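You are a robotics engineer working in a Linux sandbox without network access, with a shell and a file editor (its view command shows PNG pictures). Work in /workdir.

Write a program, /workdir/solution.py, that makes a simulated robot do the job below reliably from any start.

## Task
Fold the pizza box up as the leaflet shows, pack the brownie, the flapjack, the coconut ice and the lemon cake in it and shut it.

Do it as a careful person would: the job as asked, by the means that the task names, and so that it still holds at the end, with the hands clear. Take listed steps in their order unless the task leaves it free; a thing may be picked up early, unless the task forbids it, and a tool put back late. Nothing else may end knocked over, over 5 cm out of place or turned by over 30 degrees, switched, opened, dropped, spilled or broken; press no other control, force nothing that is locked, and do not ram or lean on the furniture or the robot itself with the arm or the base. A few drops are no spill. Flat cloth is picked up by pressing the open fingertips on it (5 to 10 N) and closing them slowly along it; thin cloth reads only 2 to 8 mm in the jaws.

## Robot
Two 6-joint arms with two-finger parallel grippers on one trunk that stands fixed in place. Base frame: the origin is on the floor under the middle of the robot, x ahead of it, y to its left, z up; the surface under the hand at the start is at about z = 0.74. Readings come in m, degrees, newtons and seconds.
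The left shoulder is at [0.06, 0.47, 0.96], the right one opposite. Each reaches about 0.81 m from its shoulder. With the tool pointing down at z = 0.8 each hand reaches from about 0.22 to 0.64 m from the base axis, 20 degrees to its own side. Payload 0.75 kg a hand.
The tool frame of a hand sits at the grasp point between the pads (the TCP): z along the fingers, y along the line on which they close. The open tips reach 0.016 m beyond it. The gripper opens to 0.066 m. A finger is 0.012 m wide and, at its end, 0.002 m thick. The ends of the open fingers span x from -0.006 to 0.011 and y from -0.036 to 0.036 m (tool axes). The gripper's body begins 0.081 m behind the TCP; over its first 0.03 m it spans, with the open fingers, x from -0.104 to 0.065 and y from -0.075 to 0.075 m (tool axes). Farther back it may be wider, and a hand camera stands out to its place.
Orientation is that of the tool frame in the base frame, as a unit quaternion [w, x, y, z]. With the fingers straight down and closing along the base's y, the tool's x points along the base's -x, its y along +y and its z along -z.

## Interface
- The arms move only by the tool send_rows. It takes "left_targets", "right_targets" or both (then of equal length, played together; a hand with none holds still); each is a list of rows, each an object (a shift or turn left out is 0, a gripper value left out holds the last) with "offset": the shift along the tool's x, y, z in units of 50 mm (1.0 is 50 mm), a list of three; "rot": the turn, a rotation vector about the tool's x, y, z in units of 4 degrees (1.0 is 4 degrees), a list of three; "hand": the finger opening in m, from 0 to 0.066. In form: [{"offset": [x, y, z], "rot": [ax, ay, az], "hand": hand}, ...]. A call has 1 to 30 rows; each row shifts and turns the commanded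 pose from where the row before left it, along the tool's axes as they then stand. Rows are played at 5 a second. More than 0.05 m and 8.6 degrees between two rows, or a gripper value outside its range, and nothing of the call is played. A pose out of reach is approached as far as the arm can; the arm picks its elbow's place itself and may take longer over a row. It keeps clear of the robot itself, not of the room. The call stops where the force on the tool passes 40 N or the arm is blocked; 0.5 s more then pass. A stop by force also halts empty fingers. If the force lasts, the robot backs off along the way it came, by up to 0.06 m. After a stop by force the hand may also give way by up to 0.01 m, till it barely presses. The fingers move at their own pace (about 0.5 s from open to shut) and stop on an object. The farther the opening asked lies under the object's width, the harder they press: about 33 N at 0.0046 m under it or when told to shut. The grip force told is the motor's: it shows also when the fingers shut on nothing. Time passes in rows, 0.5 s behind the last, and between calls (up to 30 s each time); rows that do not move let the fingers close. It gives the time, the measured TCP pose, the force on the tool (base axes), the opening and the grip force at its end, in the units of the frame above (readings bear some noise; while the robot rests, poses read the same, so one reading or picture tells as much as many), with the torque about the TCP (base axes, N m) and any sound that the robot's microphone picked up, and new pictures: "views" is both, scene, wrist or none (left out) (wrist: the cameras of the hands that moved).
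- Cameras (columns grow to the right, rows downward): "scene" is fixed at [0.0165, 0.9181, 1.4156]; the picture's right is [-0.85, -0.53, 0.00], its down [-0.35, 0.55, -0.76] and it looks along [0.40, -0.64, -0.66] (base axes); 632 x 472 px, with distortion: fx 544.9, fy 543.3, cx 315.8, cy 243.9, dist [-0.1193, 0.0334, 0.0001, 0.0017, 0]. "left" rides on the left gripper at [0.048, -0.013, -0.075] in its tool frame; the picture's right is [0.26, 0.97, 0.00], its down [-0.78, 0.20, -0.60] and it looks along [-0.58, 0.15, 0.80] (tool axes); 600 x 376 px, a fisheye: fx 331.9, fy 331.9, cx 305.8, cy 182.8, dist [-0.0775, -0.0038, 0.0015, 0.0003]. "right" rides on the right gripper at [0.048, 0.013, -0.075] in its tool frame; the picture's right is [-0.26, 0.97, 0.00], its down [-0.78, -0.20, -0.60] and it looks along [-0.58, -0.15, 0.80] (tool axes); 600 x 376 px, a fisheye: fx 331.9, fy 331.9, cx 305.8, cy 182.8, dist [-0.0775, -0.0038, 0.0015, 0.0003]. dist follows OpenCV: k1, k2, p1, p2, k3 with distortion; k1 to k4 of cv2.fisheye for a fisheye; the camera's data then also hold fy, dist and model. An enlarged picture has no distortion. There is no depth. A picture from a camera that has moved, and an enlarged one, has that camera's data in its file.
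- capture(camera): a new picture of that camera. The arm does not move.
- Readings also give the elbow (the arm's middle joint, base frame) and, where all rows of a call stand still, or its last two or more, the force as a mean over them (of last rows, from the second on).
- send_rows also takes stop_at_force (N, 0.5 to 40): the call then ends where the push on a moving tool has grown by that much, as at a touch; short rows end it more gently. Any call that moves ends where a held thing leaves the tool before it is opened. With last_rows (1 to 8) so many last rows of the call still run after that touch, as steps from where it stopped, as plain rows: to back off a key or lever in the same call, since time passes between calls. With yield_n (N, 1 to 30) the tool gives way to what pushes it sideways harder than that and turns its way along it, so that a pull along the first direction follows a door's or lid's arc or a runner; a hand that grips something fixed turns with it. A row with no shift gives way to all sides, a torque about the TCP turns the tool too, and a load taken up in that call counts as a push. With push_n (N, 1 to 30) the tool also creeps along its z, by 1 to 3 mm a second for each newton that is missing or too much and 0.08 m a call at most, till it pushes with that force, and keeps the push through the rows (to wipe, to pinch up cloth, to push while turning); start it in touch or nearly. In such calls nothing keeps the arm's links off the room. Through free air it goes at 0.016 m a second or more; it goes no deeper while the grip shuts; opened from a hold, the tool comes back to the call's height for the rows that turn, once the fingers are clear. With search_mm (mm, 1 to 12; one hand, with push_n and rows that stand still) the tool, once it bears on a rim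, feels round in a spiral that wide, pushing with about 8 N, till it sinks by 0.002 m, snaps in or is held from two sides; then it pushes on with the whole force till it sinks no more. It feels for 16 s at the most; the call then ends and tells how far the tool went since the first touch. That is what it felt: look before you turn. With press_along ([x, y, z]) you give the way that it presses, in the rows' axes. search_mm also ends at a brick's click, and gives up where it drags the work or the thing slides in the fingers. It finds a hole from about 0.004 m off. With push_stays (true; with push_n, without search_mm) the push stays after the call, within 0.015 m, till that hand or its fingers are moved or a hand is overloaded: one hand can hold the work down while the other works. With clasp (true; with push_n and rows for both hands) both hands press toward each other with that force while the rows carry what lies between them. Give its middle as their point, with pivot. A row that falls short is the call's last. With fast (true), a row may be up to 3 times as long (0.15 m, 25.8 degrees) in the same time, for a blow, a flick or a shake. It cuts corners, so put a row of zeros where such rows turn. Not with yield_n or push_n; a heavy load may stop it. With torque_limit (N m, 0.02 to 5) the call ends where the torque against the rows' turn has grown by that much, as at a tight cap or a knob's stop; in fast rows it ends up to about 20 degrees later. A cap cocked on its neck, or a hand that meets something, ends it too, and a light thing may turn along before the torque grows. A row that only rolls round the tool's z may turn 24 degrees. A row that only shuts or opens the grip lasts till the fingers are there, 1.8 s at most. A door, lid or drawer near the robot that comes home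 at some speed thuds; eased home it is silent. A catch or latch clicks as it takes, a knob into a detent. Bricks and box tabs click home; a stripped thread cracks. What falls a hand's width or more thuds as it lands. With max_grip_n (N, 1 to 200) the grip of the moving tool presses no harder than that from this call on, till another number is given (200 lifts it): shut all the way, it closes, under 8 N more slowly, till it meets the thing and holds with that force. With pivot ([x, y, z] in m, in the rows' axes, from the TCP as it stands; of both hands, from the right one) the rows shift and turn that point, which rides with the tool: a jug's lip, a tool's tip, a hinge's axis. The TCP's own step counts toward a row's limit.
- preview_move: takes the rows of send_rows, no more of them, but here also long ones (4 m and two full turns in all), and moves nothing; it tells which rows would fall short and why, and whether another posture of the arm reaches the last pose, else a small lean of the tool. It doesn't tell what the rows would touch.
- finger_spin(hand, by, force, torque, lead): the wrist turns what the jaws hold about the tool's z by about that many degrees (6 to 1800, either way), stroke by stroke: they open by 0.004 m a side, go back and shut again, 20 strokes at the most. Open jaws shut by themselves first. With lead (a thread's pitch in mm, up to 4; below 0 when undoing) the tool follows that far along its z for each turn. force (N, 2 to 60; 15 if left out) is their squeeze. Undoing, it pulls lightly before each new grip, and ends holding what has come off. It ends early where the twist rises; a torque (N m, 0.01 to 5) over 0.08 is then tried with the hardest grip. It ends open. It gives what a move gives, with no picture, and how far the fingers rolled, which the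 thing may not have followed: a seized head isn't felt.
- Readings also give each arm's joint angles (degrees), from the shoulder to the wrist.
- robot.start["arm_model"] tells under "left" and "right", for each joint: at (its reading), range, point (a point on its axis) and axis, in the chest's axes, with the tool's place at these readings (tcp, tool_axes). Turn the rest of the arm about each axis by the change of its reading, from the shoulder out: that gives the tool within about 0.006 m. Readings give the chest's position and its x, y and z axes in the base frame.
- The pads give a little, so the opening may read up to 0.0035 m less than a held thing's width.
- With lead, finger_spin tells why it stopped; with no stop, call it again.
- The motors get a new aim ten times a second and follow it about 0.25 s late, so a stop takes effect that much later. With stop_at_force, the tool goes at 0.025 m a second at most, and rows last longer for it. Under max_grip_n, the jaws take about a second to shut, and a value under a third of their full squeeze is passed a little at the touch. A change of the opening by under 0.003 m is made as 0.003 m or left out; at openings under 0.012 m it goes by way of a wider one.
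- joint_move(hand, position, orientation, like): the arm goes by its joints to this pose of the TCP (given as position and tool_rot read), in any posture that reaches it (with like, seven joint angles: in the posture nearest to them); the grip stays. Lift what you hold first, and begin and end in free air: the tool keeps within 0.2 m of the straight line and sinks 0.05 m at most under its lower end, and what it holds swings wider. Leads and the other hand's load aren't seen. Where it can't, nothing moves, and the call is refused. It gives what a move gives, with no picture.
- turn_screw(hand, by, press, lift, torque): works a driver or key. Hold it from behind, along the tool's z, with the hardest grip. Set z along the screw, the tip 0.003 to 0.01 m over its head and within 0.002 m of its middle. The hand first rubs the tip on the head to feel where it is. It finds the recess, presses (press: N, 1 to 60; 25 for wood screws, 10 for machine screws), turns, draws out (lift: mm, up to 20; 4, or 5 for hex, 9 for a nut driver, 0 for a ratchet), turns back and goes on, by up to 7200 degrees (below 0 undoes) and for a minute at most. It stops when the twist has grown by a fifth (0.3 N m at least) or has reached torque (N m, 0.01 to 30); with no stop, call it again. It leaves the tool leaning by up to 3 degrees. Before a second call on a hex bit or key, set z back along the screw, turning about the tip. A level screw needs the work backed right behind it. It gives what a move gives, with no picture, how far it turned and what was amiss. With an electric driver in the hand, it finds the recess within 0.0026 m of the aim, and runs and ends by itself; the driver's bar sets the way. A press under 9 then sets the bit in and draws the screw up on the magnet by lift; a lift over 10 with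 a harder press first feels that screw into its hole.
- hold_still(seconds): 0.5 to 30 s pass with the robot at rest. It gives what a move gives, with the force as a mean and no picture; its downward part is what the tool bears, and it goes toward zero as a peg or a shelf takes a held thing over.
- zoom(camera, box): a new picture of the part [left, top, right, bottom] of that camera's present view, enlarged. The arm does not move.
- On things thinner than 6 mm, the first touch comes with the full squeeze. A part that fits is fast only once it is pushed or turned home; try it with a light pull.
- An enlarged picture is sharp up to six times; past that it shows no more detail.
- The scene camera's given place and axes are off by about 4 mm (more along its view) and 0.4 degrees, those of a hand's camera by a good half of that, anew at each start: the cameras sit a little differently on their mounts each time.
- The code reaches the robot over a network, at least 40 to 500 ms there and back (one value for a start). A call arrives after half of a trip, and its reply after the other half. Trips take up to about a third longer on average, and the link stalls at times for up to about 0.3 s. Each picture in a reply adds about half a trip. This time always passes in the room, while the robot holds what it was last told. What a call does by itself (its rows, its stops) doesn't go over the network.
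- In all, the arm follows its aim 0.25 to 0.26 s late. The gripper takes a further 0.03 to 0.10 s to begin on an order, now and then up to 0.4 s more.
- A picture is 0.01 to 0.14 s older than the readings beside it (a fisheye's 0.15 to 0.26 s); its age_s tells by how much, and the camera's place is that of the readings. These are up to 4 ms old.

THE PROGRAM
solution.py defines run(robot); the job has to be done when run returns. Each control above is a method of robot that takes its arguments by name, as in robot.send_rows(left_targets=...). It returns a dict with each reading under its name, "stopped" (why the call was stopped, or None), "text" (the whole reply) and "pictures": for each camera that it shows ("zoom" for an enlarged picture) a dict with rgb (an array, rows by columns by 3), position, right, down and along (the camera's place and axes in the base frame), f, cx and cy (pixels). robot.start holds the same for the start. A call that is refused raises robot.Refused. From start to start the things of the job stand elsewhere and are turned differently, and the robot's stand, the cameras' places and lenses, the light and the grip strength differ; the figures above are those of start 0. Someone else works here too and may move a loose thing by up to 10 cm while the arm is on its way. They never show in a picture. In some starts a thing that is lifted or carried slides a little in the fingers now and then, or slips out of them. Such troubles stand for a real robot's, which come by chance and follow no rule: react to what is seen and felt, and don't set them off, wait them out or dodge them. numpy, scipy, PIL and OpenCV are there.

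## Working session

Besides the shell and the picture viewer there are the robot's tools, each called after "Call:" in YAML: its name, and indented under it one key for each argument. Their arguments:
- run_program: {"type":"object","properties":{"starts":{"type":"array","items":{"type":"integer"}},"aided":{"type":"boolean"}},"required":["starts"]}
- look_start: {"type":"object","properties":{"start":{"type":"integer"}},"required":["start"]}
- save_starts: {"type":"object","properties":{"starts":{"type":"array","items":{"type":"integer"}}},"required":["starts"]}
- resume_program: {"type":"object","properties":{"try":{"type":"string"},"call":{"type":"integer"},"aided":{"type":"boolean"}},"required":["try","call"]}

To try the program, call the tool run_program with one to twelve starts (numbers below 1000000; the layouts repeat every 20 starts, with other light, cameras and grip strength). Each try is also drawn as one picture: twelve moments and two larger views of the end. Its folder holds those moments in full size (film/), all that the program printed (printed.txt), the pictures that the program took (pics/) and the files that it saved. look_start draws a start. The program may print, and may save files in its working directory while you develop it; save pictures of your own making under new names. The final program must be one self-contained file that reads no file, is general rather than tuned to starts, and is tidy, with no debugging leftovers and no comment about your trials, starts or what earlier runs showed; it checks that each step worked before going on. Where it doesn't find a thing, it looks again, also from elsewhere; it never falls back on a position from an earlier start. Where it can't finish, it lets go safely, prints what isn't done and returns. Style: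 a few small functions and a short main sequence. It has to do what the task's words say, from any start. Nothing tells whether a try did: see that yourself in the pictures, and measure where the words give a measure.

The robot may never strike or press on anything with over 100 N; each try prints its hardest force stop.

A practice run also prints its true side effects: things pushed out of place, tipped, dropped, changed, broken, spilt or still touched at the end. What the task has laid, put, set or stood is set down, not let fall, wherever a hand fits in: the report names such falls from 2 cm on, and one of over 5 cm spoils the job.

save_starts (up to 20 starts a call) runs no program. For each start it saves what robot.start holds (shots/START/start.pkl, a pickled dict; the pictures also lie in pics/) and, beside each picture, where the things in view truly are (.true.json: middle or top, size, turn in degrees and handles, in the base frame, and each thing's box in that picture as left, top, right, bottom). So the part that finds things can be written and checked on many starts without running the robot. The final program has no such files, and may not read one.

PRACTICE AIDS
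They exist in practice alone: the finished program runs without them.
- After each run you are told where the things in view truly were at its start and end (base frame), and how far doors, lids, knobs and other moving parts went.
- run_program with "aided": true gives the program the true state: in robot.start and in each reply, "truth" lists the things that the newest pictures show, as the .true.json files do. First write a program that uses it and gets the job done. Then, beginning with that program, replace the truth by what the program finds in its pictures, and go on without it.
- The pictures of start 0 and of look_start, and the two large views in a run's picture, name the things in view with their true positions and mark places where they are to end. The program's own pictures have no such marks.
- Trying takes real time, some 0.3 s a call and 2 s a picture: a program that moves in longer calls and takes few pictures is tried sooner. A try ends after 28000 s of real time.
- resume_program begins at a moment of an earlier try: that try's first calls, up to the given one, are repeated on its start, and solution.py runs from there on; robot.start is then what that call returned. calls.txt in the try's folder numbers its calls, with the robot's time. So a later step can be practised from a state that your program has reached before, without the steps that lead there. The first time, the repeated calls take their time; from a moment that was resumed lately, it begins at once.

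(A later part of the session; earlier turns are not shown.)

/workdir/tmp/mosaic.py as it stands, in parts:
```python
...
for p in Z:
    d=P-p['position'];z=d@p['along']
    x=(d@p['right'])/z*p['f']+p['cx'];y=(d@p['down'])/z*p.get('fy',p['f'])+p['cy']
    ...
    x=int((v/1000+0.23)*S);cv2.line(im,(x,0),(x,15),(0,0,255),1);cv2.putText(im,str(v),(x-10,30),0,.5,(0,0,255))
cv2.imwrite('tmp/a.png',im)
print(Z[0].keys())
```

```bash
cd /workdir
cat > tmp/viz.py <<'EOF'
import numpy as np,cv2,json,glob
HALF=[(0,-198),(30,-198),(32,-201),(64,-201),(66,-198),(82,-198),(84.5,-149.3),(84.5,-142.6),(88.5,-142.6),(88.5,-97),(86.5,-91.6),(86.5,-88.3),(90,-88.3),(90,-147.5),(126,-147.5),(136.5,-127),(136.5,-88.3),(138,-88.3),(138,88.3),(136.5,88.3),(136.5,127),(126,147.5),(90,147.5),(90,88.3),(87,88.3),(87,143),(83,143),(83,150),(91,151.5),(99,156),(108,166),(117,179),(126,196),(126,293),(83,309),(83,316),(78,316),(66.5,358.5),(0,358.5)]
OUT=np.array(HALF+[(-u,v) for u,v in HALF[::-1]])/1000
def project(p,P):
    d=np.asarray(P)-p['position'];x=d@np.array(p['right']);y=d@np.array(p['down']);z=d@np.array(p['along'])
    k=p.get('dist');m=p.get('model')
    if m=='fisheye':
        r=np.hypot(x,y)+1e-12;t=np.arctan2(r,z);t2=t*t;s=t*(1+t2*(k[0]+t2*(k[1]+t2*(k[2]+t2*k[3]))))/r;a,b=x*s,y*s
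    else:
        a,b=x/z,y/z
        if m=='radial':
            r2=a*a+b*b;s=1+r2*(k[0]+r2*(k[1]+r2*k[4]))
            a,b=a*s+2*k[2]*a*b+k[3]*(r2+2*a*a),b*s+k[2]*(r2+2*b*b)+2*k[3]*a*b
    return np.stack([a*p['f']+p['cx'],b*p.get('fy',p['f'])+p['cy']],-1)
def load(fn):
    p=json.load(open(fn.replace('.png','.json')));p={k:(np.array(v) if isinstance(v,list) else v) for k,v in p.items()};p['rgb']=cv2.imread(fn)[:,:,::-1].copy();return p
def dense(poly,step=0.003):
    out=[]
    for a,b in zip(poly[:-1],poly[1:]):
        n=max(1,int(np.linalg.norm(b-a)/step));out+=[a+(b-a)*i/n for i in range(n)]
    return np.array(out)
def world(uv,c,yaw,z=0.743):
    a=np.radians(yaw);return np.stack([c[0]+np.cos(a)*uv[:,0]-np.sin(a)*uv[:,1],c[1]+np.sin(a)*uv[:,0]+np.cos(a)*uv[:,1],np.full(len(uv),z)],-1)
def overlay(p,P,col=(0,0,255),im=None):
    im=p['rgb'][:,:,::-1].copy() if im is None else im
    for x,y in project(p,P):
        if 0<=x<im.shape[1] and 0<=y<im.shape[0]: im[int(y+.5)%im.shape[0],int(x+.5)%im.shape[1]]=col
    return im
def sheet(ims,cols=3,fn='tmp/a.png',size=None):
    h=max(i.shape[0] for i in ims);w=max(i.shape[1] for i in ims)
    if size: w,h=size;ims=[cv2.resize(i,None,fx=min(w/i.shape[1],h/i.shape[0]),fy=min(w/i.shape[1],h/i.shape[0]),interpolation=cv2.INTER_AREA) for i in ims]
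    rows=(len(ims)+cols-1)//cols;S=np.zeros((rows*h,cols*w,3),'u1')
    for k,i in enumerate(ims): i=i[:h,:w];S[k//cols*h:k//cols*h+i.shape[0],k%cols*w:k%cols*w+i.shape[1]]=i
    cv2.imwrite(fn,S)
EOF
ls runs/004*/pics | grep png; python3 -c "
import sys;sys.path.insert(0,'tmp')
from viz import *
fs=sorted(glob.glob('runs/004*/pics/*.png'))
ims=[]
for f in fs:
    if 'right' in f: continue
    p=load(f);im=overlay(p,world(dense(OUT),(0.392,0.191),2.7));cv2.putText(im,f[-14:],(5,20),0,.6,(0,255,0));ims.append(im)
sheet(ims[:6])
"
```

```text
000_left.png
000_right.png
000_scene.png
001_left.png
001_scene.png
004_left.png
004_scene.png
024_left.png
024_scene.png
```

View /workdir/tmp/a.png

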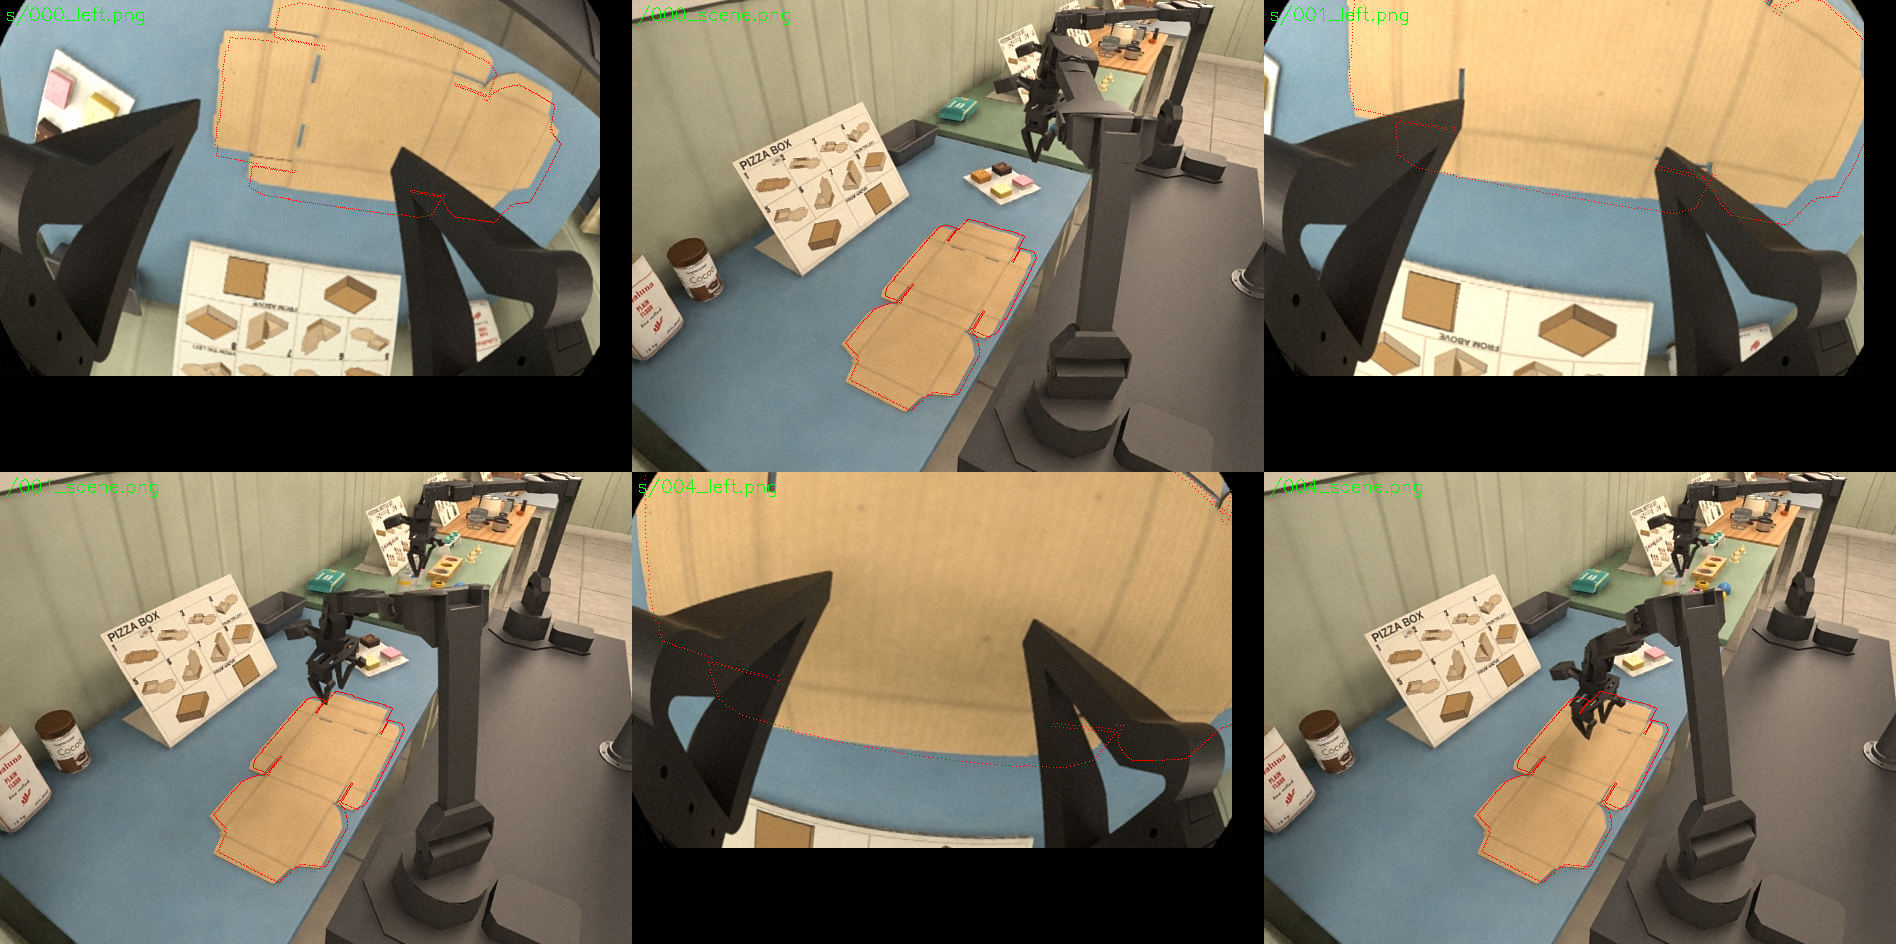

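```bash
cd /workdir; cat > tmp/maps.py <<'EOF'
import sys;sys.path.insert(0,'tmp')
from viz import *
import pickle
ims=[]
S=330
for s in range(20):
    d=pickle.load(open(f'shots/{s}/start.pkl','rb'));p=d['pictures']['scene']
    xs=np.arange(0.85,-0.05,-1/S);ys=np.arange(0.85,-0.55,-1/S)
    Y,X=np.meshgrid(ys,xs);P=np.stack([X,Y,np.full_like(X,0.741)],-1)
    px=project(p,P).astype('f4');im=cv2.remap(p['rgb'],px[...,0],px[...,1],cv2.INTER_LINEAR)[:,:,::-1].copy()
    f=lambda x,y:(int((0.85-y)*S),int((0.85-x)*S))
    for y in (0.47,-0.47): cv2.circle(im,f(0.06,y),int(0.6*S),(0,255,255),1);cv2.circle(im,f(0.06,y),int(0.74*S),(0,128,255),1) if y<0 else 0
    for x in (0.2,0.4,0.6): cv2.line(im,f(x,0.85),f(x,0.8),(0,0,255))
    cv2.line(im,f(0.17,0.85),f(0.17,-0.55),(0,0,255));cv2.line(im,f(0,0),f(0.85,0),(0,0,255))
    cv2.putText(im,str(s),(5,25),0,.8,(0,0,255),2);ims.append(im)
sheet(ims,4)
EOF
python3 tmp/maps.py
```

```text
(no output)
```

View /workdir/tmp/a.png

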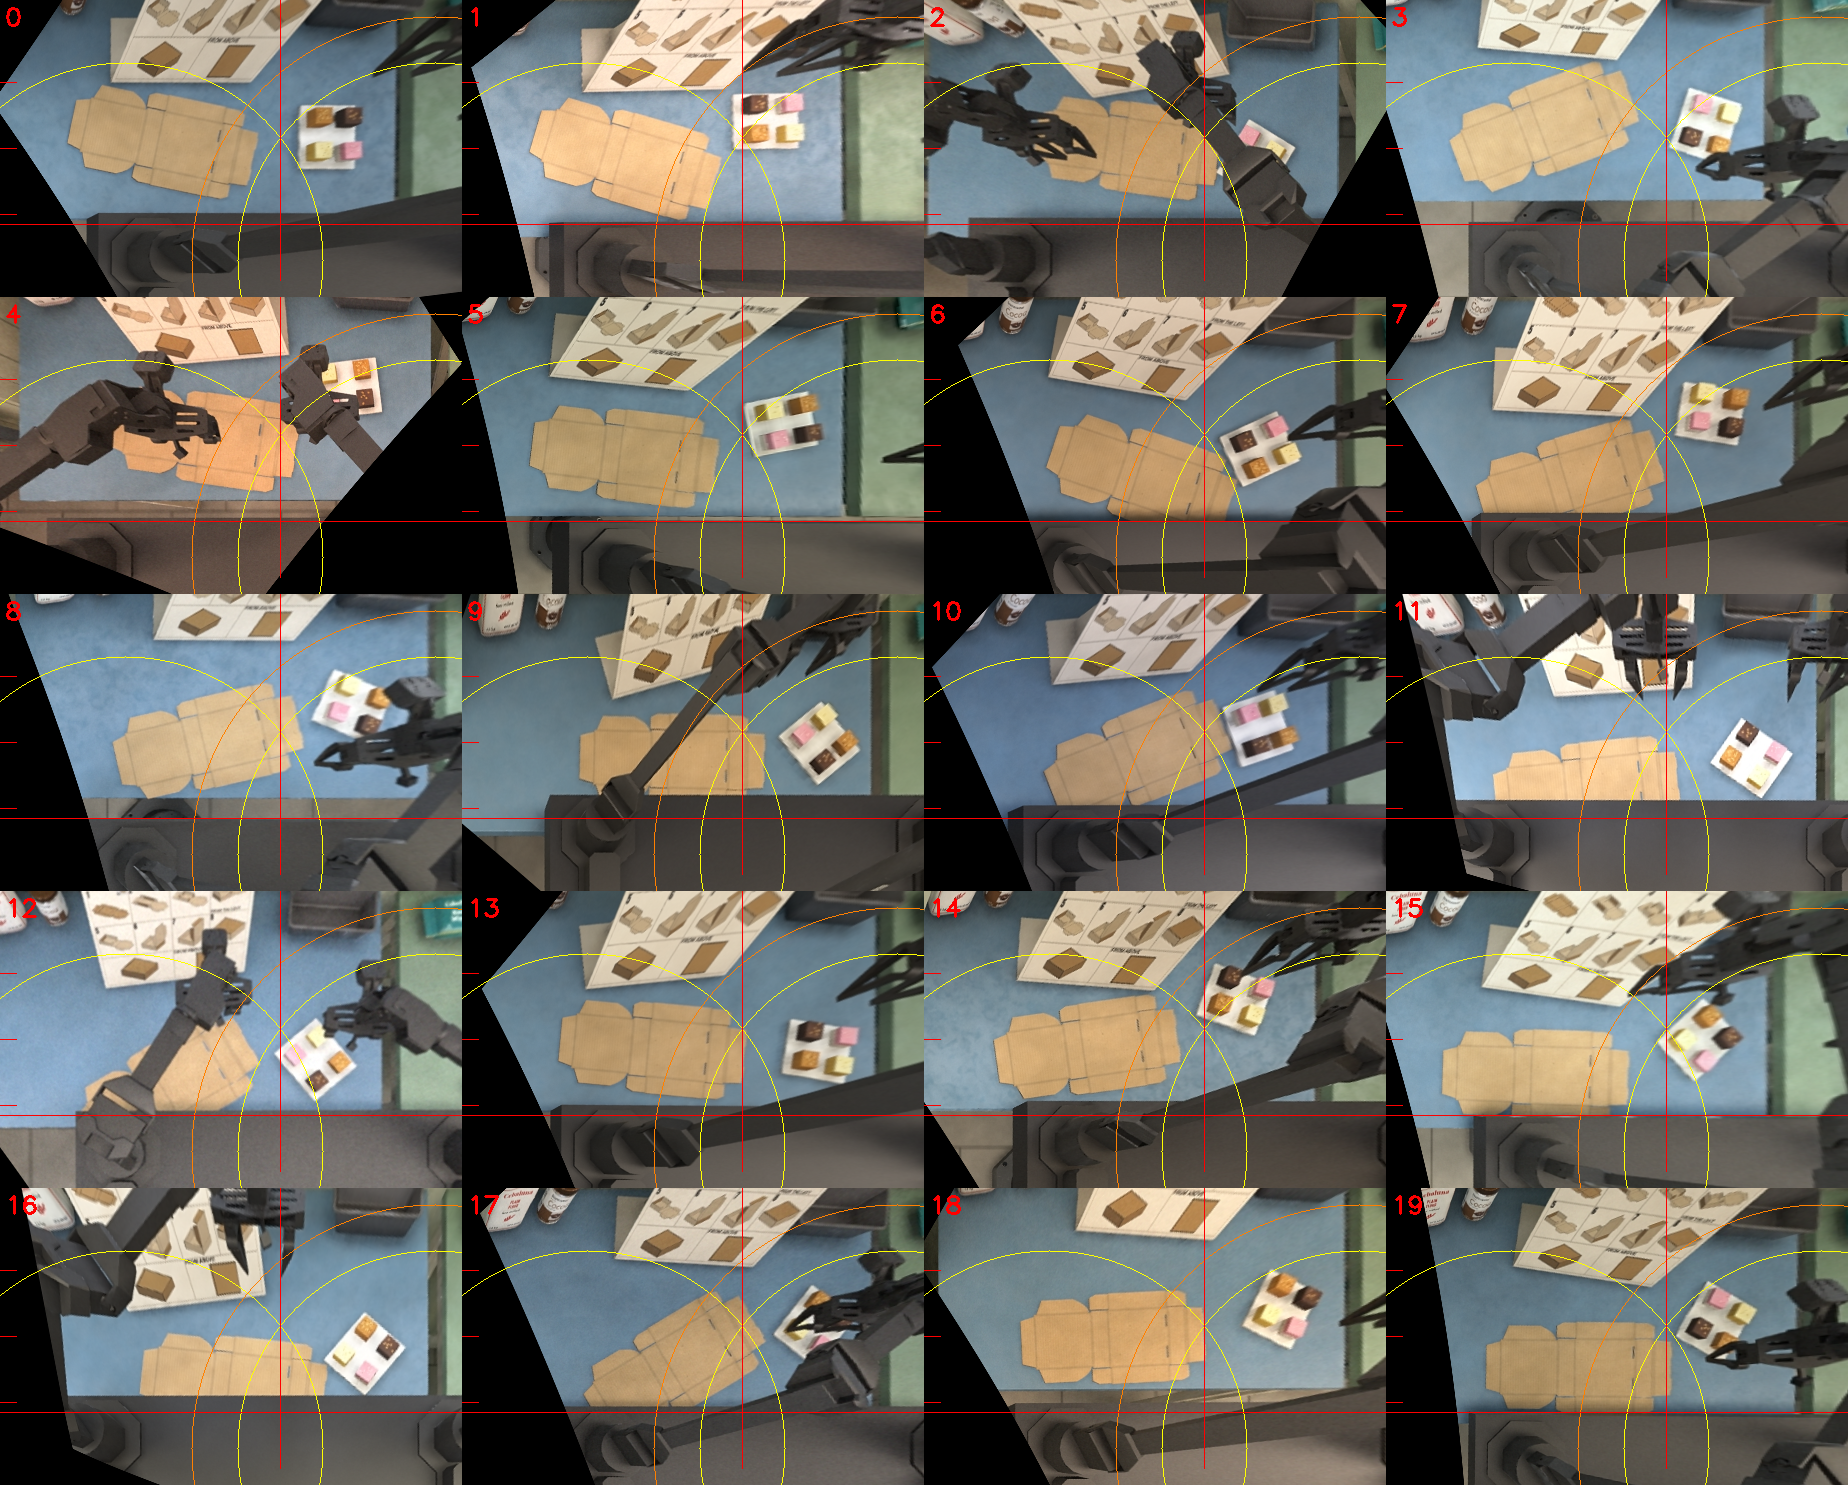

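```bash
cd /workdir
mkdir -p dev; cat > dev/base.py <<'EOF'
import numpy as np, cv2, pickle, time
from scipy.spatial.transform import Rotation as Rot
np.set_printoptions(suppress=True,linewidth=200)
def q2R(q): return Rot.from_quat([q[1],q[2],q[3],q[0]]).as_matrix()
def rot(axis,deg): 
    a=np.array(axis,float);return Rot.from_rotvec(a/np.linalg.norm(a)*np.radians(deg)).as_matrix()
DOWN=np.diag([-1.,1,-1])
X,Y,Z=np.eye(3)
LOG=open('log.txt','w')
def log(*a): print(*a,file=LOG,flush=True)
class Arm:
    def __init__(s,robot,side):
        s.r=robot;s.side=side;s.last=robot.start
        s.p=np.array(robot.start[side+'_position']);s.R=q2R(robot.start[side+'_tool_rot'])
    def rows(s,p,R,step=0.04,ang=8,hand=None):
        rv=Rot.from_matrix(s.R.T@R).as_rotvec()
        n=int(max(1,np.ceil(np.linalg.norm(p-s.p)/step),np.ceil(np.degrees(np.linalg.norm(rv))/ang)))
        d=(p-s.p)/n;out=[]
        for i in range(n):
            row={'offset':list(s.R.T@d/0.05),'rot':list(np.degrees(rv/n)/4)}
            if hand is not None: row['hand']=hand
            out.append(row);s.R=s.R@Rot.from_rotvec(rv/n).as_matrix()
        s.p=np.array(p,float);return out
    def go(s,p,R=None,step=0.04,hand=None,**k):
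        R=s.R if R is None else R
        r=s.r.send_rows(**{s.side+'_targets':s.rows(np.array(p,float),R,step,hand=hand)},**k);s.last=r
        s.show(r);return r
    def show(s,r):
        e=np.array(r[s.side+'_position'])-s.p
        a=np.degrees(Rot.from_matrix(q2R(r[s.side+'_tool_rot'])@s.R.T).as_rotvec())
        log(s.side[0],r['t'],'cmd',np.round(s.p*1000),'err',np.round(e*1000,1),np.round(a,1),'F',r[s.side+'_ft_force'],'M',r[s.side+'_moment'],r[s.side+'_opening'],r['stopped'] or '')
EOF
cat > dev/cal.py <<'EOF'
def run(robot):
    T={t['name']:t for t in robot.start['truth']};c=np.array(T['pizza box']['centre']);c[2]=0
    out=[robot.start]
    L=Arm(robot,'left');R=Arm(robot,'right')
    poses=[((0,0,1.0),0,0,0),((0,0,0.9),0,0,0),((-0.05,0,0.85),0,0,0),((0,0.05,0.9),-90,0,0),((0,0,0.83),-90,0,0),((-0.1,0,0.83),-90,0,0),((0.1,0,0.83),-90,0,0),
      ((0.1,0,0.85),-90,0,-35),((-0.08,0,0.85),-90,0,35),((0,0,0.9),-90,-25,0),((0,0.05,0.9),-90,25,0),((0,0.05,0.9),-140,0,0),((0,0.05,0.9),-180,0,0),((0,0.05,0.9),-90,0,0),((0,0.05,0.9),0,0,0),((0,0.0,0.9),45,0,0),((0,0.0,0.9),90,0,0),((0,0,0.9),0,0,0)]
    for p,yaw,rx,ry in poses:
        L.go(c+p,rot(X,rx)@rot(Y,ry)@rot(Z,yaw)@DOWN)
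        r=L.go(L.p,views='wrist');out.append(r)
    L.go([0.3,0.45,1.0])
    for p,yaw,rx,ry in [((0,-0.2,1.0),0,0,0),((0,-0.2,0.9),90,0,0),((0,-0.12,0.87),90,30,0),((-0.05,-0.1,0.85),45,30,0),((-0.05,-0.2,0.85),45,0,0),((-0.05,-0.2,0.85),135,0,0)]:
        R.go(c+p,rot(X,rx)@rot(Y,ry)@rot(Z,yaw)@DOWN)
        r=R.go(R.p,views='wrist');out.append(r)
    pickle.dump(out,open('cal.pkl','wb'))
EOF
cat > mk.sh <<'EOF'
#!/bin/bash
cd /workdir; out=""; for f in "$@"; do out="$out dev/$f.py"; done; cat $out > solution.py; python3 -m py_compile solution.py; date
EOF
chmod +x mk.sh; ./mk.sh base cal
```

```text
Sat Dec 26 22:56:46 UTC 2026
```

Call:
run_program:
  starts: [18,4,13]
  aided: true

```text
start 18: the program ran to its end; ended at 70 s after 49 calls; force stops 0; side effects: none; picture: runs/005_start18/film.png
truly, at the start (base frame, m): pizza box middle [0.392, 0.191, 0.741], turned 3.0 degrees; brownie middle [0.499, -0.299, 0.759], turned -117.0 degrees; pizza box inside top [0.392, 0.192, 0.743], turned 3.0 degrees; flapjack middle [0.537, -0.222, 0.759], turned -115.0 degrees; coconut ice middle [0.409, -0.255, 0.759], turned -113.0 degrees; lemon cake middle [0.448, -0.178, 0.759], turned -116.0 degrees; pizza box left front ear middle [0.285, 0.068, 0.741], turned to -0.0 degrees (shut 90.0, open 0.0); square cake slab middle [0.473, -0.238, 0.744], turned -116.0 degrees; pizza box front wall middle [0.397, 0.074, 0.741], turned to -0.0 degrees (shut 90.0, open 0.0); pizza box wall top middle [0.398, 0.045, 0.741], turned to -0.0 degrees (shut 90.0, open 0.0); pizza box left side middle [0.28, 0.186, 0.741], turned to 0.0 degrees (shut 90.0, open 0.0); pizza box inner wall middle [0.399, 0.016, 0.741], turned to 0.0 degrees (shut 90.0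, open 0.0); pizza box right front ear middle [0.509, 0.078, 0.741], turned to -0.0 degrees (shut 90.0, open 0.0); pizza box left back ear middle [0.275, 0.302, 0.741], turned to 0.0 degrees (shut 90.0, open 0.0); pizza box right side middle [0.504, 0.196, 0.741], turned to 0.0 degrees (shut 90.0, open 0.0); pizza box back wall middle [0.386, 0.308, 0.741], turned to -0.0 degrees (shut 90.0, open 0.0)
truly, at the end (base frame, m): pizza box middle [0.392, 0.191, 0.741], turned 3.0 degrees; pizza box inside top [0.392, 0.192, 0.743], turned 3.0 degrees; flapjack middle [0.537, -0.222, 0.759], turned -115.0 degrees; coconut ice middle [0.409, -0.255, 0.759], turned -113.0 degrees; lemon cake middle [0.448, -0.178, 0.759], turned -116.0 degrees; pizza box inner wall middle [0.399, 0.016, 0.741], turned to 0.0 degrees (shut 90.0, open 0.0); pizza box wall top middle [0.398, 0.045, 0.741], turned to -0.0 degrees (shut 90.0, open 0.0); pizza box left front ear middle [0.285, 0.068, 0.741], turned to -0.0 degrees (shut 90.0, open 0.0); pizza box front wall middle [0.397, 0.074, 0.741], turned to -0.0 degrees (shut 90.0, open 0.0); pizza box right front ear middle [0.509, 0.078, 0.741], turned to -0.0 degrees (shut 90.0, open 0.0); pizza box left side middle [0.28, 0.186, 0.741], turned to 0.0 degrees (shut 90.0, open 0.0); pizza box left lid wing middle [0.279, 0.419, 0.741], turned to 0.0 degrees (shut 90.0, open 0.0); square cake slab middle [0.473, -0.238, 0.744], turned -116.0 degrees; pizza box lid middle [0.381, 0.42, 0.741], turned to 0.0 degrees (shut 90.0, open 0.0); pizza box lid flap middle [0.377, 0.527, 0.741], turned to 0.0 degrees (shut 90.0, open 0.0); pizza box right side middle [0.504, 0.196, 0.741], turned to 0.0 degrees (shut 90.0, open 0.0)
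truly, parts that move: pizza box left front ear turns from 90 (shut) to 0 (open) degrees: -0 at the start, -0 to -0 on the way, -0 at the end; pizza box front wall turns from 90 (shut) to 0 (open) degrees: -0 at the start, -0 to -0 on the way, -0 at the end; pizza box wall top turns from 90 (shut) to 0 (open) degrees: -0 at the start, -0 to -0 on the way, -0 at the end; pizza box left side turns from 90 (shut) to 0 (open) degrees: 0 at the start, 0 to 0 on the way, 0 at the end; pizza box inner wall turns from 90 (shut) to 0 (open) degrees: 0 at the start, 0 to 0 on the way, 0 at the end; pizza box right front ear turns from 90 (shut) to 0 (open) degrees: -0 at the start, -0 to -0 on the way, -0 at the end; pizza box left back ear turns from 90 (shut) to 0 (open) degrees: 0 at the start, 0 to 0 on the way, 0 at the end; pizza box right side turns from 90 (shut) to 0 (open) degrees: 0 at the start, 0 to 0 on the way, 0 at the end

start 4: the program ran to its end; ended at 79 s after 49 calls; force stops 0; side effects: none; picture: runs/005_start4/film.png
truly, at the start (base frame, m): pizza box middle [0.412, 0.158, 0.741], turned -8.0 degrees; brownie middle [0.534, -0.253, 0.759], turned -173.0 degrees; pizza box inside top [0.412, 0.159, 0.743], turned -8.0 degrees; flapjack middle [0.619, -0.243, 0.759], turned -172.0 degrees; coconut ice middle [0.522, -0.154, 0.759], turned -170.0 degrees; lemon cake middle [0.607, -0.143, 0.759], turned -173.0 degrees; pizza box left front ear middle [0.284, 0.057, 0.741], turned to -0.0 degrees (shut 90.0, open 0.0); pizza box front wall middle [0.395, 0.041, 0.741], turned to -0.0 degrees (shut 90.0, open 0.0); pizza box wall top middle [0.391, 0.013, 0.741], turned to -0.0 degrees (shut 90.0, open 0.0); pizza box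 inner wall middle [0.387, -0.015, 0.741], turned to 0.0 degrees (shut 90.0, open 0.0); pizza box left side middle [0.301, 0.174, 0.741], turned to 0.0 degrees (shut 90.0, open 0.0); square cake slab middle [0.57, -0.198, 0.744], turned -173.0 degrees; pizza box right front ear middle [0.506, 0.025, 0.741], turned to -0.0 degrees (shut 90.0, open 0.0); pizza box right side middle [0.523, 0.141, 0.741], turned to 0.0 degrees (shut 90.0, open 0.0); pizza box left back ear middle [0.318, 0.289, 0.741], turned to 0.0 degrees (shut 90.0, open 0.0); pizza box back wall middle [0.429, 0.274, 0.741], turned to -0.0 degrees (shut 90.0, open 0.0)
truly, at the end (base frame, m): pizza box middle [0.412, 0.158, 0.741], turned -8.0 degrees; brownie middle [0.534, -0.253, 0.759], turned -173.0 degrees; pizza box inside top [0.412, 0.159, 0.743], turned -8.0 degrees; flapjack middle [0.619, -0.243, 0.759], turned -172.0 degrees; coconut ice middle [0.522, -0.154, 0.759], turned -170.0 degrees; lemon cake middle [0.607, -0.143, 0.759], turned -173.0 degrees; pizza box inner wall middle [0.387, -0.015, 0.741], turned to 0.0 degrees (shut 90.0, open 0.0); pizza box wall top middle [0.391, 0.013, 0.741], turned to -0.0 degrees (shut 90.0, open 0.0); pizza box front wall middle [0.395, 0.041, 0.741], turned to -0.0 degrees (shut 90.0, open 0.0); pizza box left front ear middle [0.284, 0.057, 0.741], turned to -0.0 degrees (shut 90.0, open 0.0); pizza box right front ear middle [0.506, 0.025, 0.741], turned to -0.0 degrees (shut 90.0, open 0.0); pizza box left side middle [0.301, 0.174, 0.741], turned to 0.0 degrees (shut 90.0, open 0.0); pizza box left lid wing middle [0.345, 0.402, 0.741], turned to 0.0 degrees (shut 90.0, open 0.0); pizza box right side middle [0.523, 0.141, 0.741], turned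 to 0.0 degrees (shut 90.0, open 0.0); square cake slab middle [0.57, -0.198, 0.744], turned -173.0 degrees; pizza box lid middle [0.445, 0.384, 0.741], turned to 0.0 degrees (shut 90.0, open 0.0)
truly, parts that move: pizza box left front ear turns from 90 (shut) to 0 (open) degrees: -0 at the start, -0 to -0 on the way, -0 at the end; pizza box front wall turns from 90 (shut) to 0 (open) degrees: -0 at the start, -0 to -0 on the way, -0 at the end; pizza box wall top turns from 90 (shut) to 0 (open) degrees: -0 at the start, -0 to -0 on the way, -0 at the end; pizza box inner wall turns from 90 (shut) to 0 (open) degrees: 0 at the start, 0 to 0 on the way, 0 at the end; pizza box left side turns from 90 (shut) to 0 (open) degrees: 0 at the start, 0 to 0 on the way, 0 at the end; pizza box right front ear turns from 90 (shut) to 0 (open) degrees: -0 at the start, -0 to -0 on the way, -0 at the end; pizza box right side turns from 90 (shut) to 0 (open) degrees: 0 at the start, 0 to 0 on the way, 0 at the end; pizza box left back ear turns from 90 (shut) to 0 (open) degrees: 0 at the start, 0 to 0 on the way, 0 at the end

start 13: the program ran to its end; ended at 90 s after 49 calls; force stops 0; side effects: none; picture: runs/005_start13/film.png
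truly, at the start (base frame, m): pizza box middle [0.369, 0.204, 0.741], turned -5.0 degrees; brownie middle [0.419, -0.168, 0.759], turned -9.0 degrees; pizza box inside top [0.369, 0.206, 0.743], turned -5.0 degrees; flapjack middle [0.334, -0.155, 0.759], turned -8.0 degrees; coconut ice middle [0.403, -0.267, 0.759], turned -6.0 degrees; lemon cake middle [0.318, -0.253, 0.759], turned -9.0 degrees; square cake slab middle [0.369, -0.211, 0.744], turned -9.0 degrees; pizza box front wall middle [0.359, 0.087, 0.741], turned to -0.0 degrees (shut 90.0, open 0.0); pizza box left side middle [0.257, 0.214, 0.741], turned to 0.0 degrees (shut 90.0, open 0.0); pizza box left front ear middle [0.247, 0.097, 0.741], turned to -0.0 degrees (shut 90.0, open 0.0); pizza box wall top middle [0.357, 0.058, 0.741], turned to -0.0 degrees (shut 90.0, open 0.0); pizza box inner wall middle [0.354, 0.03, 0.741], turned to 0.0 degrees (shut 90.0, open 0.0); pizza box right side middle [0.481, 0.194, 0.741], turned to 0.0 degrees (shut 90.0, open 0.0); pizza box right front ear middle [0.471, 0.077, 0.741], turned to -0.0 degrees (shut 90.0, open 0.0); pizza box back wall middle [0.379, 0.321, 0.741], turned to -0.0 degrees (shut 90.0, open 0.0); pizza box left back ear middle [0.268, 0.33, 0.741], turned to 0.0 degrees (shut 90.0, open 0.0)
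truly, at the end (base frame, m): pizza box middle [0.369, 0.204, 0.741], turned -5.0 degrees; brownie middle [0.419, -0.168, 0.759], turned -9.0 degrees; pizza box inside top [0.369, 0.206, 0.743], turned -5.0 degrees; flapjack middle [0.334, -0.155, 0.759], turned -8.0 degrees; coconut ice middle [0.403, -0.267, 0.759], turned -6.0 degrees; lemon cake middle [0.318, -0.253, 0.759], turned -9.0 degrees; pizza box inner wall middle [0.354, 0.03, 0.741], turned to 0.0 degrees (shut 90.0, open 0.0); pizza box wall top middle [0.357, 0.058, 0.741], turned to -0.0 degrees (shut 90.0, open 0.0); pizza box front wall middle [0.359, 0.087, 0.741], turned to -0.0 degrees (shut 90.0, open 0.0); pizza box left front ear middle [0.247, 0.097, 0.741], turned to -0.0 degrees (shut 90.0, open 0.0); pizza box right front ear middle [0.471, 0.077, 0.741], turned to -0.0 degrees (shut 90.0, open 0.0); square cake slab middle [0.369, -0.211, 0.744], turned -9.0 degrees; pizza box left side middle [0.257, 0.214, 0.741], turned to 0.0 degrees (shut 90.0, open 0.0); pizza box left lid wing middle [0.288, 0.445, 0.741], turned to 0.0 degrees (shut 90.0, open 0.0); pizza box lid middle [0.389, 0.432, 0.741], turned to 0.0 degrees (shut 90.0, open 0.0); pizza box right side middle [0.481, 0.194, 0.741], turned to 0.0 degrees (shut 90.0, open 0.0)
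truly, parts that move: pizza box front wall turns from 90 (shut) to 0 (open) degrees: -0 at the start, -0 to -0 on the way, -0 at the end; pizza box left side turns from 90 (shut) to 0 (open) degrees: 0 at the start, 0 to 0 on the way, 0 at the end; pizza box left front ear turns from 90 (shut) to 0 (open) degrees: -0 at the start, -0 to -0 on the way, -0 at the end; pizza box wall top turns from 90 (shut) to 0 (open) degrees: -0 at the start, -0 to -0 on the way, -0 at the end; pizza box inner wall turns from 90 (shut) to 0 (open) degrees: 0 at the start, 0 to 0 on the way, 0 at the end; pizza box right side turns from 90 (shut) to 0 (open) degrees: 0 at the start, 0 to 0 on the way, 0 at the end; pizza box right front ear turns from 90 (shut) to 0 (open) degrees: -0 at the start, -0 to -0 on the way, -0 at the end; pizza box back wall turns from 90 (shut) to 0 (open) degrees: -0 at the start, -0 to -0 on the way, -0 at the end
```

```bash
cd /workdir; ls runs; awk 'NR%2==0' runs/005*/log.txt
```

```text
002_start4
003_start0
004_start18
005_start13
005_start18
005_start4
l 2.4 cmd [ 369.  204. 1000.] err [ 1.6 -2.6 -4. ] [0.5 0.6 0.2] F [2.7, -2.7, 0.6] M [0.03, 0.01, 0.02] 0.0661 
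l 5.5 cmd [369. 204. 900.] err [ 0.8 -1.9  5.8] [-0.3 -0.3  0.2] F [1.1, -0.4, 0.9] M [0.04, -0.01, -0.02] 0.0661 
l 8.1 cmd [319. 204. 850.] err [ 2.2 -1.5 -1.5] [ 0.   0.  -0.2] F [1.6, -2.2, -0.4] M [0.07, 0.04, 0.01] 0.0661 
l 12.7 cmd [369. 254. 900.] err [-4.8 -1.7 -5.6] [ 0.2  0.9 -0.1] F [0.2, -1.0, -1.2] M [-0.02, 0.0, 0.04] 0.0661 
l 15.6 cmd [369. 204. 830.] err [-0.4  2.1  3.3] [-0.1  0.1  0.2] F [-1.6, 2.1, 0.8] M [0.04, 0.04, -0.04] 0.0661 
l 18.5 cmd [269. 204. 830.] err [ 1.1 -3.8 -1.2] [ 0.2  0.  -0. ] F [1.7, -2.0, -1.7] M [0.03, 0.07, -0.01] 0.0661 
l 21.8 cmd [469. 204. 830.] err [-1.1 -2.3  1.3] [-0.1  0.1 -0. ] F [-3.1, 2.2, 0.2] M [0.0, -0.02, 0.03] 0.0661 
l 25.0 cmd [469. 204. 850.] err [ 2.  -0.4 -4.5] [0.2 0.8 0.3] F [2.0, -1.5, -1.6] M [0.05, 0.04, 0.0] 0.0661 
l 29.0 cmd [289. 204. 850.] err [-1.3 -1.2  2.9] [-0.4 -0.5 -0.1] F [-0.7, 0.8, 0.2] M [0.01, -0.07, 0.02] 0.0661 
l 32.7 cmd [369. 204. 900.] err [-1.4 -2.7 -2.2] [ 0.   0.6 -0.2] F [2.4, -1.1, -0.2] M [0.04, 0.05, 0.0] 0.0661 
l 36.4 cmd [369. 254. 900.] err [-0.1  0.7  2.2] [-0.5 -0.1  0.3] F [-2.2, 2.8, -0.6] M [-0.04, 0.01, -0.03] 0.0661 
l 40.1 cmd [369. 254. 900.] err [-0.9 -3.1 -2.4] [0.1 0.7 0.1] F [2.6, -3.0, 0.3] M [0.06, 0.0, 0.03] 0.0661 
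l 43.4 cmd [369. 254. 900.] err [-1.1 -3.3 -2.3] [-0.2  0.5 -0.1] F [2.4, -1.3, 0.5] M [0.02, 0.02, 0.04] 0.0661 
l 48.1 cmd [369. 254. 900.] err [-1.2 -1.7 -2.2] [ 0.   0.5 -0.4] F [0.4, -1.3, -0.2] M [-0.01, 0.02, -0.04] 0.0661 
l 52.8 cmd [369. 254. 900.] err [-1.9 -1.5 -2. ] [-0.   0.7 -0.1] F [1.5, 0.7, -0.1] M [-0.01, 0.06, -0.01] 0.0661 
l 56.2 cmd [369. 204. 900.] err [-0.8  1.3  1.9] [-0.2  0.2 -0.1] F [-1.9, 1.7, 0.2] M [-0.01, -0.04, 0.0] 0.0661 
l 59.7 cmd [369. 204. 900.] err [-1.3  0.5  1.9] [-0.2  0.3 -0.3] F [-1.3, 0.6, 0.7] M [-0.03, 0.01, -0.05] 0.0661 
l 64.3 cmd [369. 204. 900.] err [-0.9  0.4  2.1] [-0.1  0.2  0.6] F [-1.4, 2.4, -0.2] M [-0.04, -0.06, 0.04] 0.0661 
r 69.1 cmd [ 369.    4. 1000.] err [  1.  -14.   -1.8] [-0.3  0.1  0.1] F [-2.3, -2.8, -1.2] M [0.05, 0.0, 0.0] 0.0661 
r 73.8 cmd [369.   4. 900.] err [  2.5 -14.2  -3.3] [-0.6 -0.  -0.6] F [0.4, 1.6, -0.5] M [-0.03, 0.01, -0.06] 0.0661 
r 77.0 cmd [369.  84. 870.] err [ -2.1 -13.5  -7.7] [-1.2  0.   0.5] F [1.2, 3.6, 0.2] M [-0.04, 0.01, -0.02] 0.0661 
r 80.8 cmd [319. 104. 850.] err [  3.1 -14.9  -9.6] [-1.  -0.1  0.4] F [1.5, 2.8, -0.2] M [-0.06, 0.01, 0.09] 0.0661 
r 84.0 cmd [319.   4. 850.] err [ -0.1 -17.2 -14.2] [-1.3  0.6 -0.3] F [0.5, 0.4, -1.7] M [0.07, 0.03, 0.06] 0.0661 
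r 88.7 cmd [319.   4. 850.] err [  1.4 -15.5 -10.6] [-1.1  0.1 -0.6] F [0.9, 3.4, -1.6] M [-0.01, 0.01, -0.03] 0.0661 
l 1.6 cmd [ 392.  191. 1000.] err [ 1.1 -2.1 -4.8] [0.1 0.6 0.3] F [3.4, -3.2, 0.0] M [0.07, 0.01, 0.05] 0.0661 
l 3.6 cmd [392. 191. 900.] err [ 1.2 -2.9  6.9] [-0.8 -0.5  0.2] F [0.2, -0.7, 1.0] M [0.03, -0.01, 0.01] 0.0661 
l 5.4 cmd [342. 191. 850.] err [ 1.  -0.7 -2. ] [ 0.   0.5 -0.2] F [2.9, -2.4, -0.7] M [0.0, 0.02, -0.04] 0.0661 
l 9.2 cmd [392. 241. 900.] err [-5.   0.2 -7.8] [0.1 1.1 0.2] F [-0.4, 0.4, -2.0] M [-0.03, 0.0, 0.06] 0.0661 
l 11.2 cmd [392. 191. 830.] err [-2.4  1.8  1.5] [-0.4  0.2 -0. ] F [-2.5, 2.6, 0.1] M [0.01, 0.02, -0.04] 0.0661 
l 13.2 cmd [292. 191. 830.] err [ 3.  -1.8 -0.7] [-0.   0.3 -0.2] F [1.6, -1.4, -1.0] M [-0.01, 0.0, -0.03] 0.0661 
l 15.7 cmd [492. 191. 830.] err [-6.5  1.3  1.4] [-0.2  0.4  0.3] F [-3.0, 1.6, 0.4] M [0.02, 0.01, 0.02] 0.0661 
l 18.1 cmd [492. 191. 850.] err [ 0.   0.4 -6.7] [0.1 1.2 0.5] F [2.6, -3.0, -0.9] M [0.03, -0.01, -0.04] 0.0661 
l 21.3 cmd [312. 191. 850.] err [-2.7 -2.5  2.1] [-0.2 -0.2 -0.3] F [-2.7, 1.8, 0.5] M [-0.01, -0.02, 0.03] 0.0661 
l 23.9 cmd [392. 191. 900.] err [-2.  -2.6 -1.7] [ 0.2  0.9 -0.3] F [3.2, -2.3, -1.1] M [0.02, 0.02, 0.03] 0.0661 
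l 26.8 cmd [392. 241. 900.] err [-1.5  1.4  0.8] [-1.   0.5  0.2] F [-2.8, 2.5, 0.0] M [-0.06, 0.02, 0.0] 0.0661 
l 29.6 cmd [392. 241. 900.] err [-0.8 -2.9 -3.1] [-0.3  0.4  0.1] F [3.7, -1.6, -0.8] M [0.03, 0.02, 0.04] 0.0661 
l 32.0 cmd [392. 241. 900.] err [-1.2 -2.6 -3. ] [-0.5  0.5  0.3] F [1.3, -1.6, -0.6] M [-0.05, 0.02, 0.05] 0.0661 
l 35.9 cmd [392. 241. 900.] err [-2.2 -2.  -2.3] [-0.3  0.8 -0.5] F [-0.1, -0.6, -1.9] M [0.01, 0.01, 0.0] 0.0661 
l 39.7 cmd [392. 241. 900.] err [-1.7 -1.9 -1.9] [-0.3  0.7 -0.5] F [2.7, -1.4, -0.1] M [0.0, 0.05, 0.0] 0.0661 
l 42.5 cmd [392. 191. 900.] err [-2.2  2.1  1.3] [-0.4  0.3 -0.1] F [-2.4, 3.0, 0.5] M [-0.02, -0.01, -0.01] 0.0661 
l 45.1 cmd [392. 191. 900.] err [-1.4  1.1  1.2] [-0.2  0.4 -0.3] F [-1.0, 2.3, 0.3] M [-0.07, -0.03, -0.03] 0.0661 
l 49.0 cmd [392. 191. 900.] err [-0.8  0.5  1.3] [-0.5  0.3  0.5] F [-1.4, 1.9, -0.9] M [0.04, -0.01, 0.05] 0.0661 
l 52.0 cmd [ 300.  450. 1000.] err [ 2.1  0.6 -1.3] [-1.3 -0.1  0.1] F [2.5, -0.5, 1.3] M [0.0, -0.04, 0.05] 0.0661 
r 55.1 cmd [ 392.   -9. 1000.] err [ -0.1 -16.8  -1.3] [-0.5  0.1  0.1] F [-2.0, -3.1, 0.2] M [0.05, -0.04, 0.03] 0.0661 
r 58.9 cmd [392.  -9. 900.] err [  0.6 -18.   -9.7] [-1.3  0.3 -0.5] F [2.1, 4.0, -0.3] M [0.01, -0.03, -0.02] 0.0661 
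r 61.3 cmd [392.  71. 870.] err [ -1.6 -18.7  -8.4] [-1.3  0.   0.2] F [2.2, 3.2, -0.9] M [-0.05, 0.01, 0.0] 0.0661 
r 63.9 cmd [342.  91. 850.] err [  0.5 -19.1 -14.6] [-1.6  0.1  0.5] F [3.2, 4.1, -1.2] M [-0.04, 0.02, 0.03] 0.0661 
r 66.2 cmd [342.  -9. 850.] err [ -0.6 -21.2 -12.6] [-1.7  0.3  0.3] F [0.7, 2.1, -1.6] M [0.0, -0.01, 0.03] 0.0661 
r 70.0 cmd [342.  -9. 850.] err [  0.1 -19.9 -10.7] [-1.2  0.1 -0.4] F [2.6, 3.9, -1.4] M [-0.06, -0.03, -0.03] 0.0661 
l 2.2 cmd [ 412.  158. 1000.] err [ 1.7 -1.8 -5.2] [0.  0.6 0.2] F [2.7, -4.0, 1.5] M [-0.03, 0.04, 0.02] 0.066 
l 4.7 cmd [412. 158. 900.] err [ 0.7 -0.8  7.1] [-0.9 -0.5  0.3] F [0.4, -0.9, 0.9] M [0.04, 0.05, 0.01] 0.066 
l 6.9 cmd [362. 158. 850.] err [ 0.7  0.4 -2.5] [ 0.   0.3 -0.2] F [3.2, -2.3, -0.8] M [0.07, 0.05, -0.04] 0.066 
l 11.2 cmd [412. 208. 900.] err [-3.4 -0.1 -7.3] [0.1 1.1 0. ] F [0.6, -1.8, -0.8] M [0.05, 0.03, -0.01] 0.066 
l 13.6 cmd [412. 158. 830.] err [-0.1  0.6  2.2] [-0.4  0.2 -0. ] F [-2.7, 2.5, -0.6] M [-0.02, -0.03, -0.01] 0.066 
l 16.0 cmd [312. 158. 830.] err [ 1.4 -0.1 -2.5] [-0.   0.3 -0. ] F [2.6, -2.8, -1.7] M [0.03, 0.0, -0.02] 0.066 
l 19.1 cmd [512. 158. 830.] err [-2.5 -0.2  2.5] [-0.6  0.4  0.3] F [-5.0, 2.7, 0.3] M [-0.02, -0.05, 0.03] 0.066 
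l 21.9 cmd [512. 158. 850.] err [ 0.8  1.7 -6.8] [0.2 0.7 0.1] F [2.9, -1.8, -0.4] M [0.05, 0.03, 0.02] 0.066 
l 25.5 cmd [332. 158. 850.] err [-1.7 -1.8  3.7] [-0.2 -0.2 -0.3] F [-1.9, 2.1, 1.5] M [0.05, -0.05, 0.03] 0.066 
l 28.5 cmd [412. 158. 900.] err [-1.1 -3.  -4.1] [ 0.1  0.7 -0.1] F [3.8, -1.7, -0.6] M [0.06, 0.09, 0.01] 0.066 
l 31.8 cmd [412. 208. 900.] err [-1.1  0.9  2.6] [-0.6  0.2  0.1] F [-3.3, 3.7, 0.6] M [-0.09, 0.03, -0.03] 0.066 
l 35.0 cmd [412. 208. 900.] err [-1.8 -3.8 -3.6] [-0.1  0.7  0.2] F [2.4, -3.1, -0.8] M [0.01, 0.01, 0.0] 0.066 
l 38.0 cmd [412. 208. 900.] err [-2.3 -1.9 -3.2] [-0.1  0.8 -0.1] F [1.3, -1.9, -1.1] M [0.07, 0.01, 0.03] 0.066 
l 42.2 cmd [412. 208. 900.] err [-1.2 -2.8 -3.1] [-0.4  0.4 -0.6] F [2.2, -0.3, -0.4] M [-0.02, -0.02, -0.03] 0.066 
l 46.4 cmd [412. 208. 900.] err [-1.9 -1.7 -2.6] [-0.2  0.6 -0.6] F [0.2, -0.1, -1.0] M [-0.04, -0.02, -0.05] 0.066 
l 49.4 cmd [412. 158. 900.] err [-0.9  1.8  1.7] [-0.3  0.2  0.2] F [-3.2, 1.8, -0.8] M [-0.01, -0.04, -0.06] 0.066 
l 52.5 cmd [412. 158. 900.] err [-0.4  1.3  1.8] [-0.5  0.   0.2] F [-0.8, 1.4, 0.2] M [-0.01, 0.03, 0.02] 0.066 
l 56.8 cmd [412. 158. 900.] err [-0.2  0.4  2.2] [-0.5 -0.   0.7] F [-0.1, -0.2, -0.5] M [-0.01, 0.03, 0.05] 0.066 
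r 61.4 cmd [ 412.  -42. 1000.] err [ 2.3 -2.4  1.2] [ 0.1 -0.2 -0.1] F [-1.9, -5.2, -1.2] M [-0.04, 0.04, 0.06] 0.066 
r 65.6 cmd [412. -42. 900.] err [ 3.1 -1.1 -4.9] [-0.6  0.4 -1. ] F [3.1, 3.0, 0.8] M [-0.05, 0.01, -0.02] 0.066 
r 68.2 cmd [412.  38. 870.] err [-3.1  1.8 -7.4] [-1.2  0.3  0.2] F [2.8, 3.5, -0.5] M [-0.03, 0.0, -0.02] 0.066 
r 71.2 cmd [362.  58. 850.] err [  3.1  -3.6 -13.3] [-1.2 -0.   0.3] F [3.1, 4.4, -1.5] M [-0.04, 0.01, 0.04] 0.066 
r 73.8 cmd [362. -42. 850.] err [  0.1  -4.  -13. ] [-1.   0.7  0. ] F [1.1, 1.2, -1.3] M [0.0, 0.04, 0.0] 0.066 
r 78.0 cmd [362. -42. 850.] err [ 2.  -3.9 -8.8] [-1.3  0.3 -0.9] F [0.8, 0.9, -0.7] M [-0.03, 0.02, -0.01] 0.066 
```

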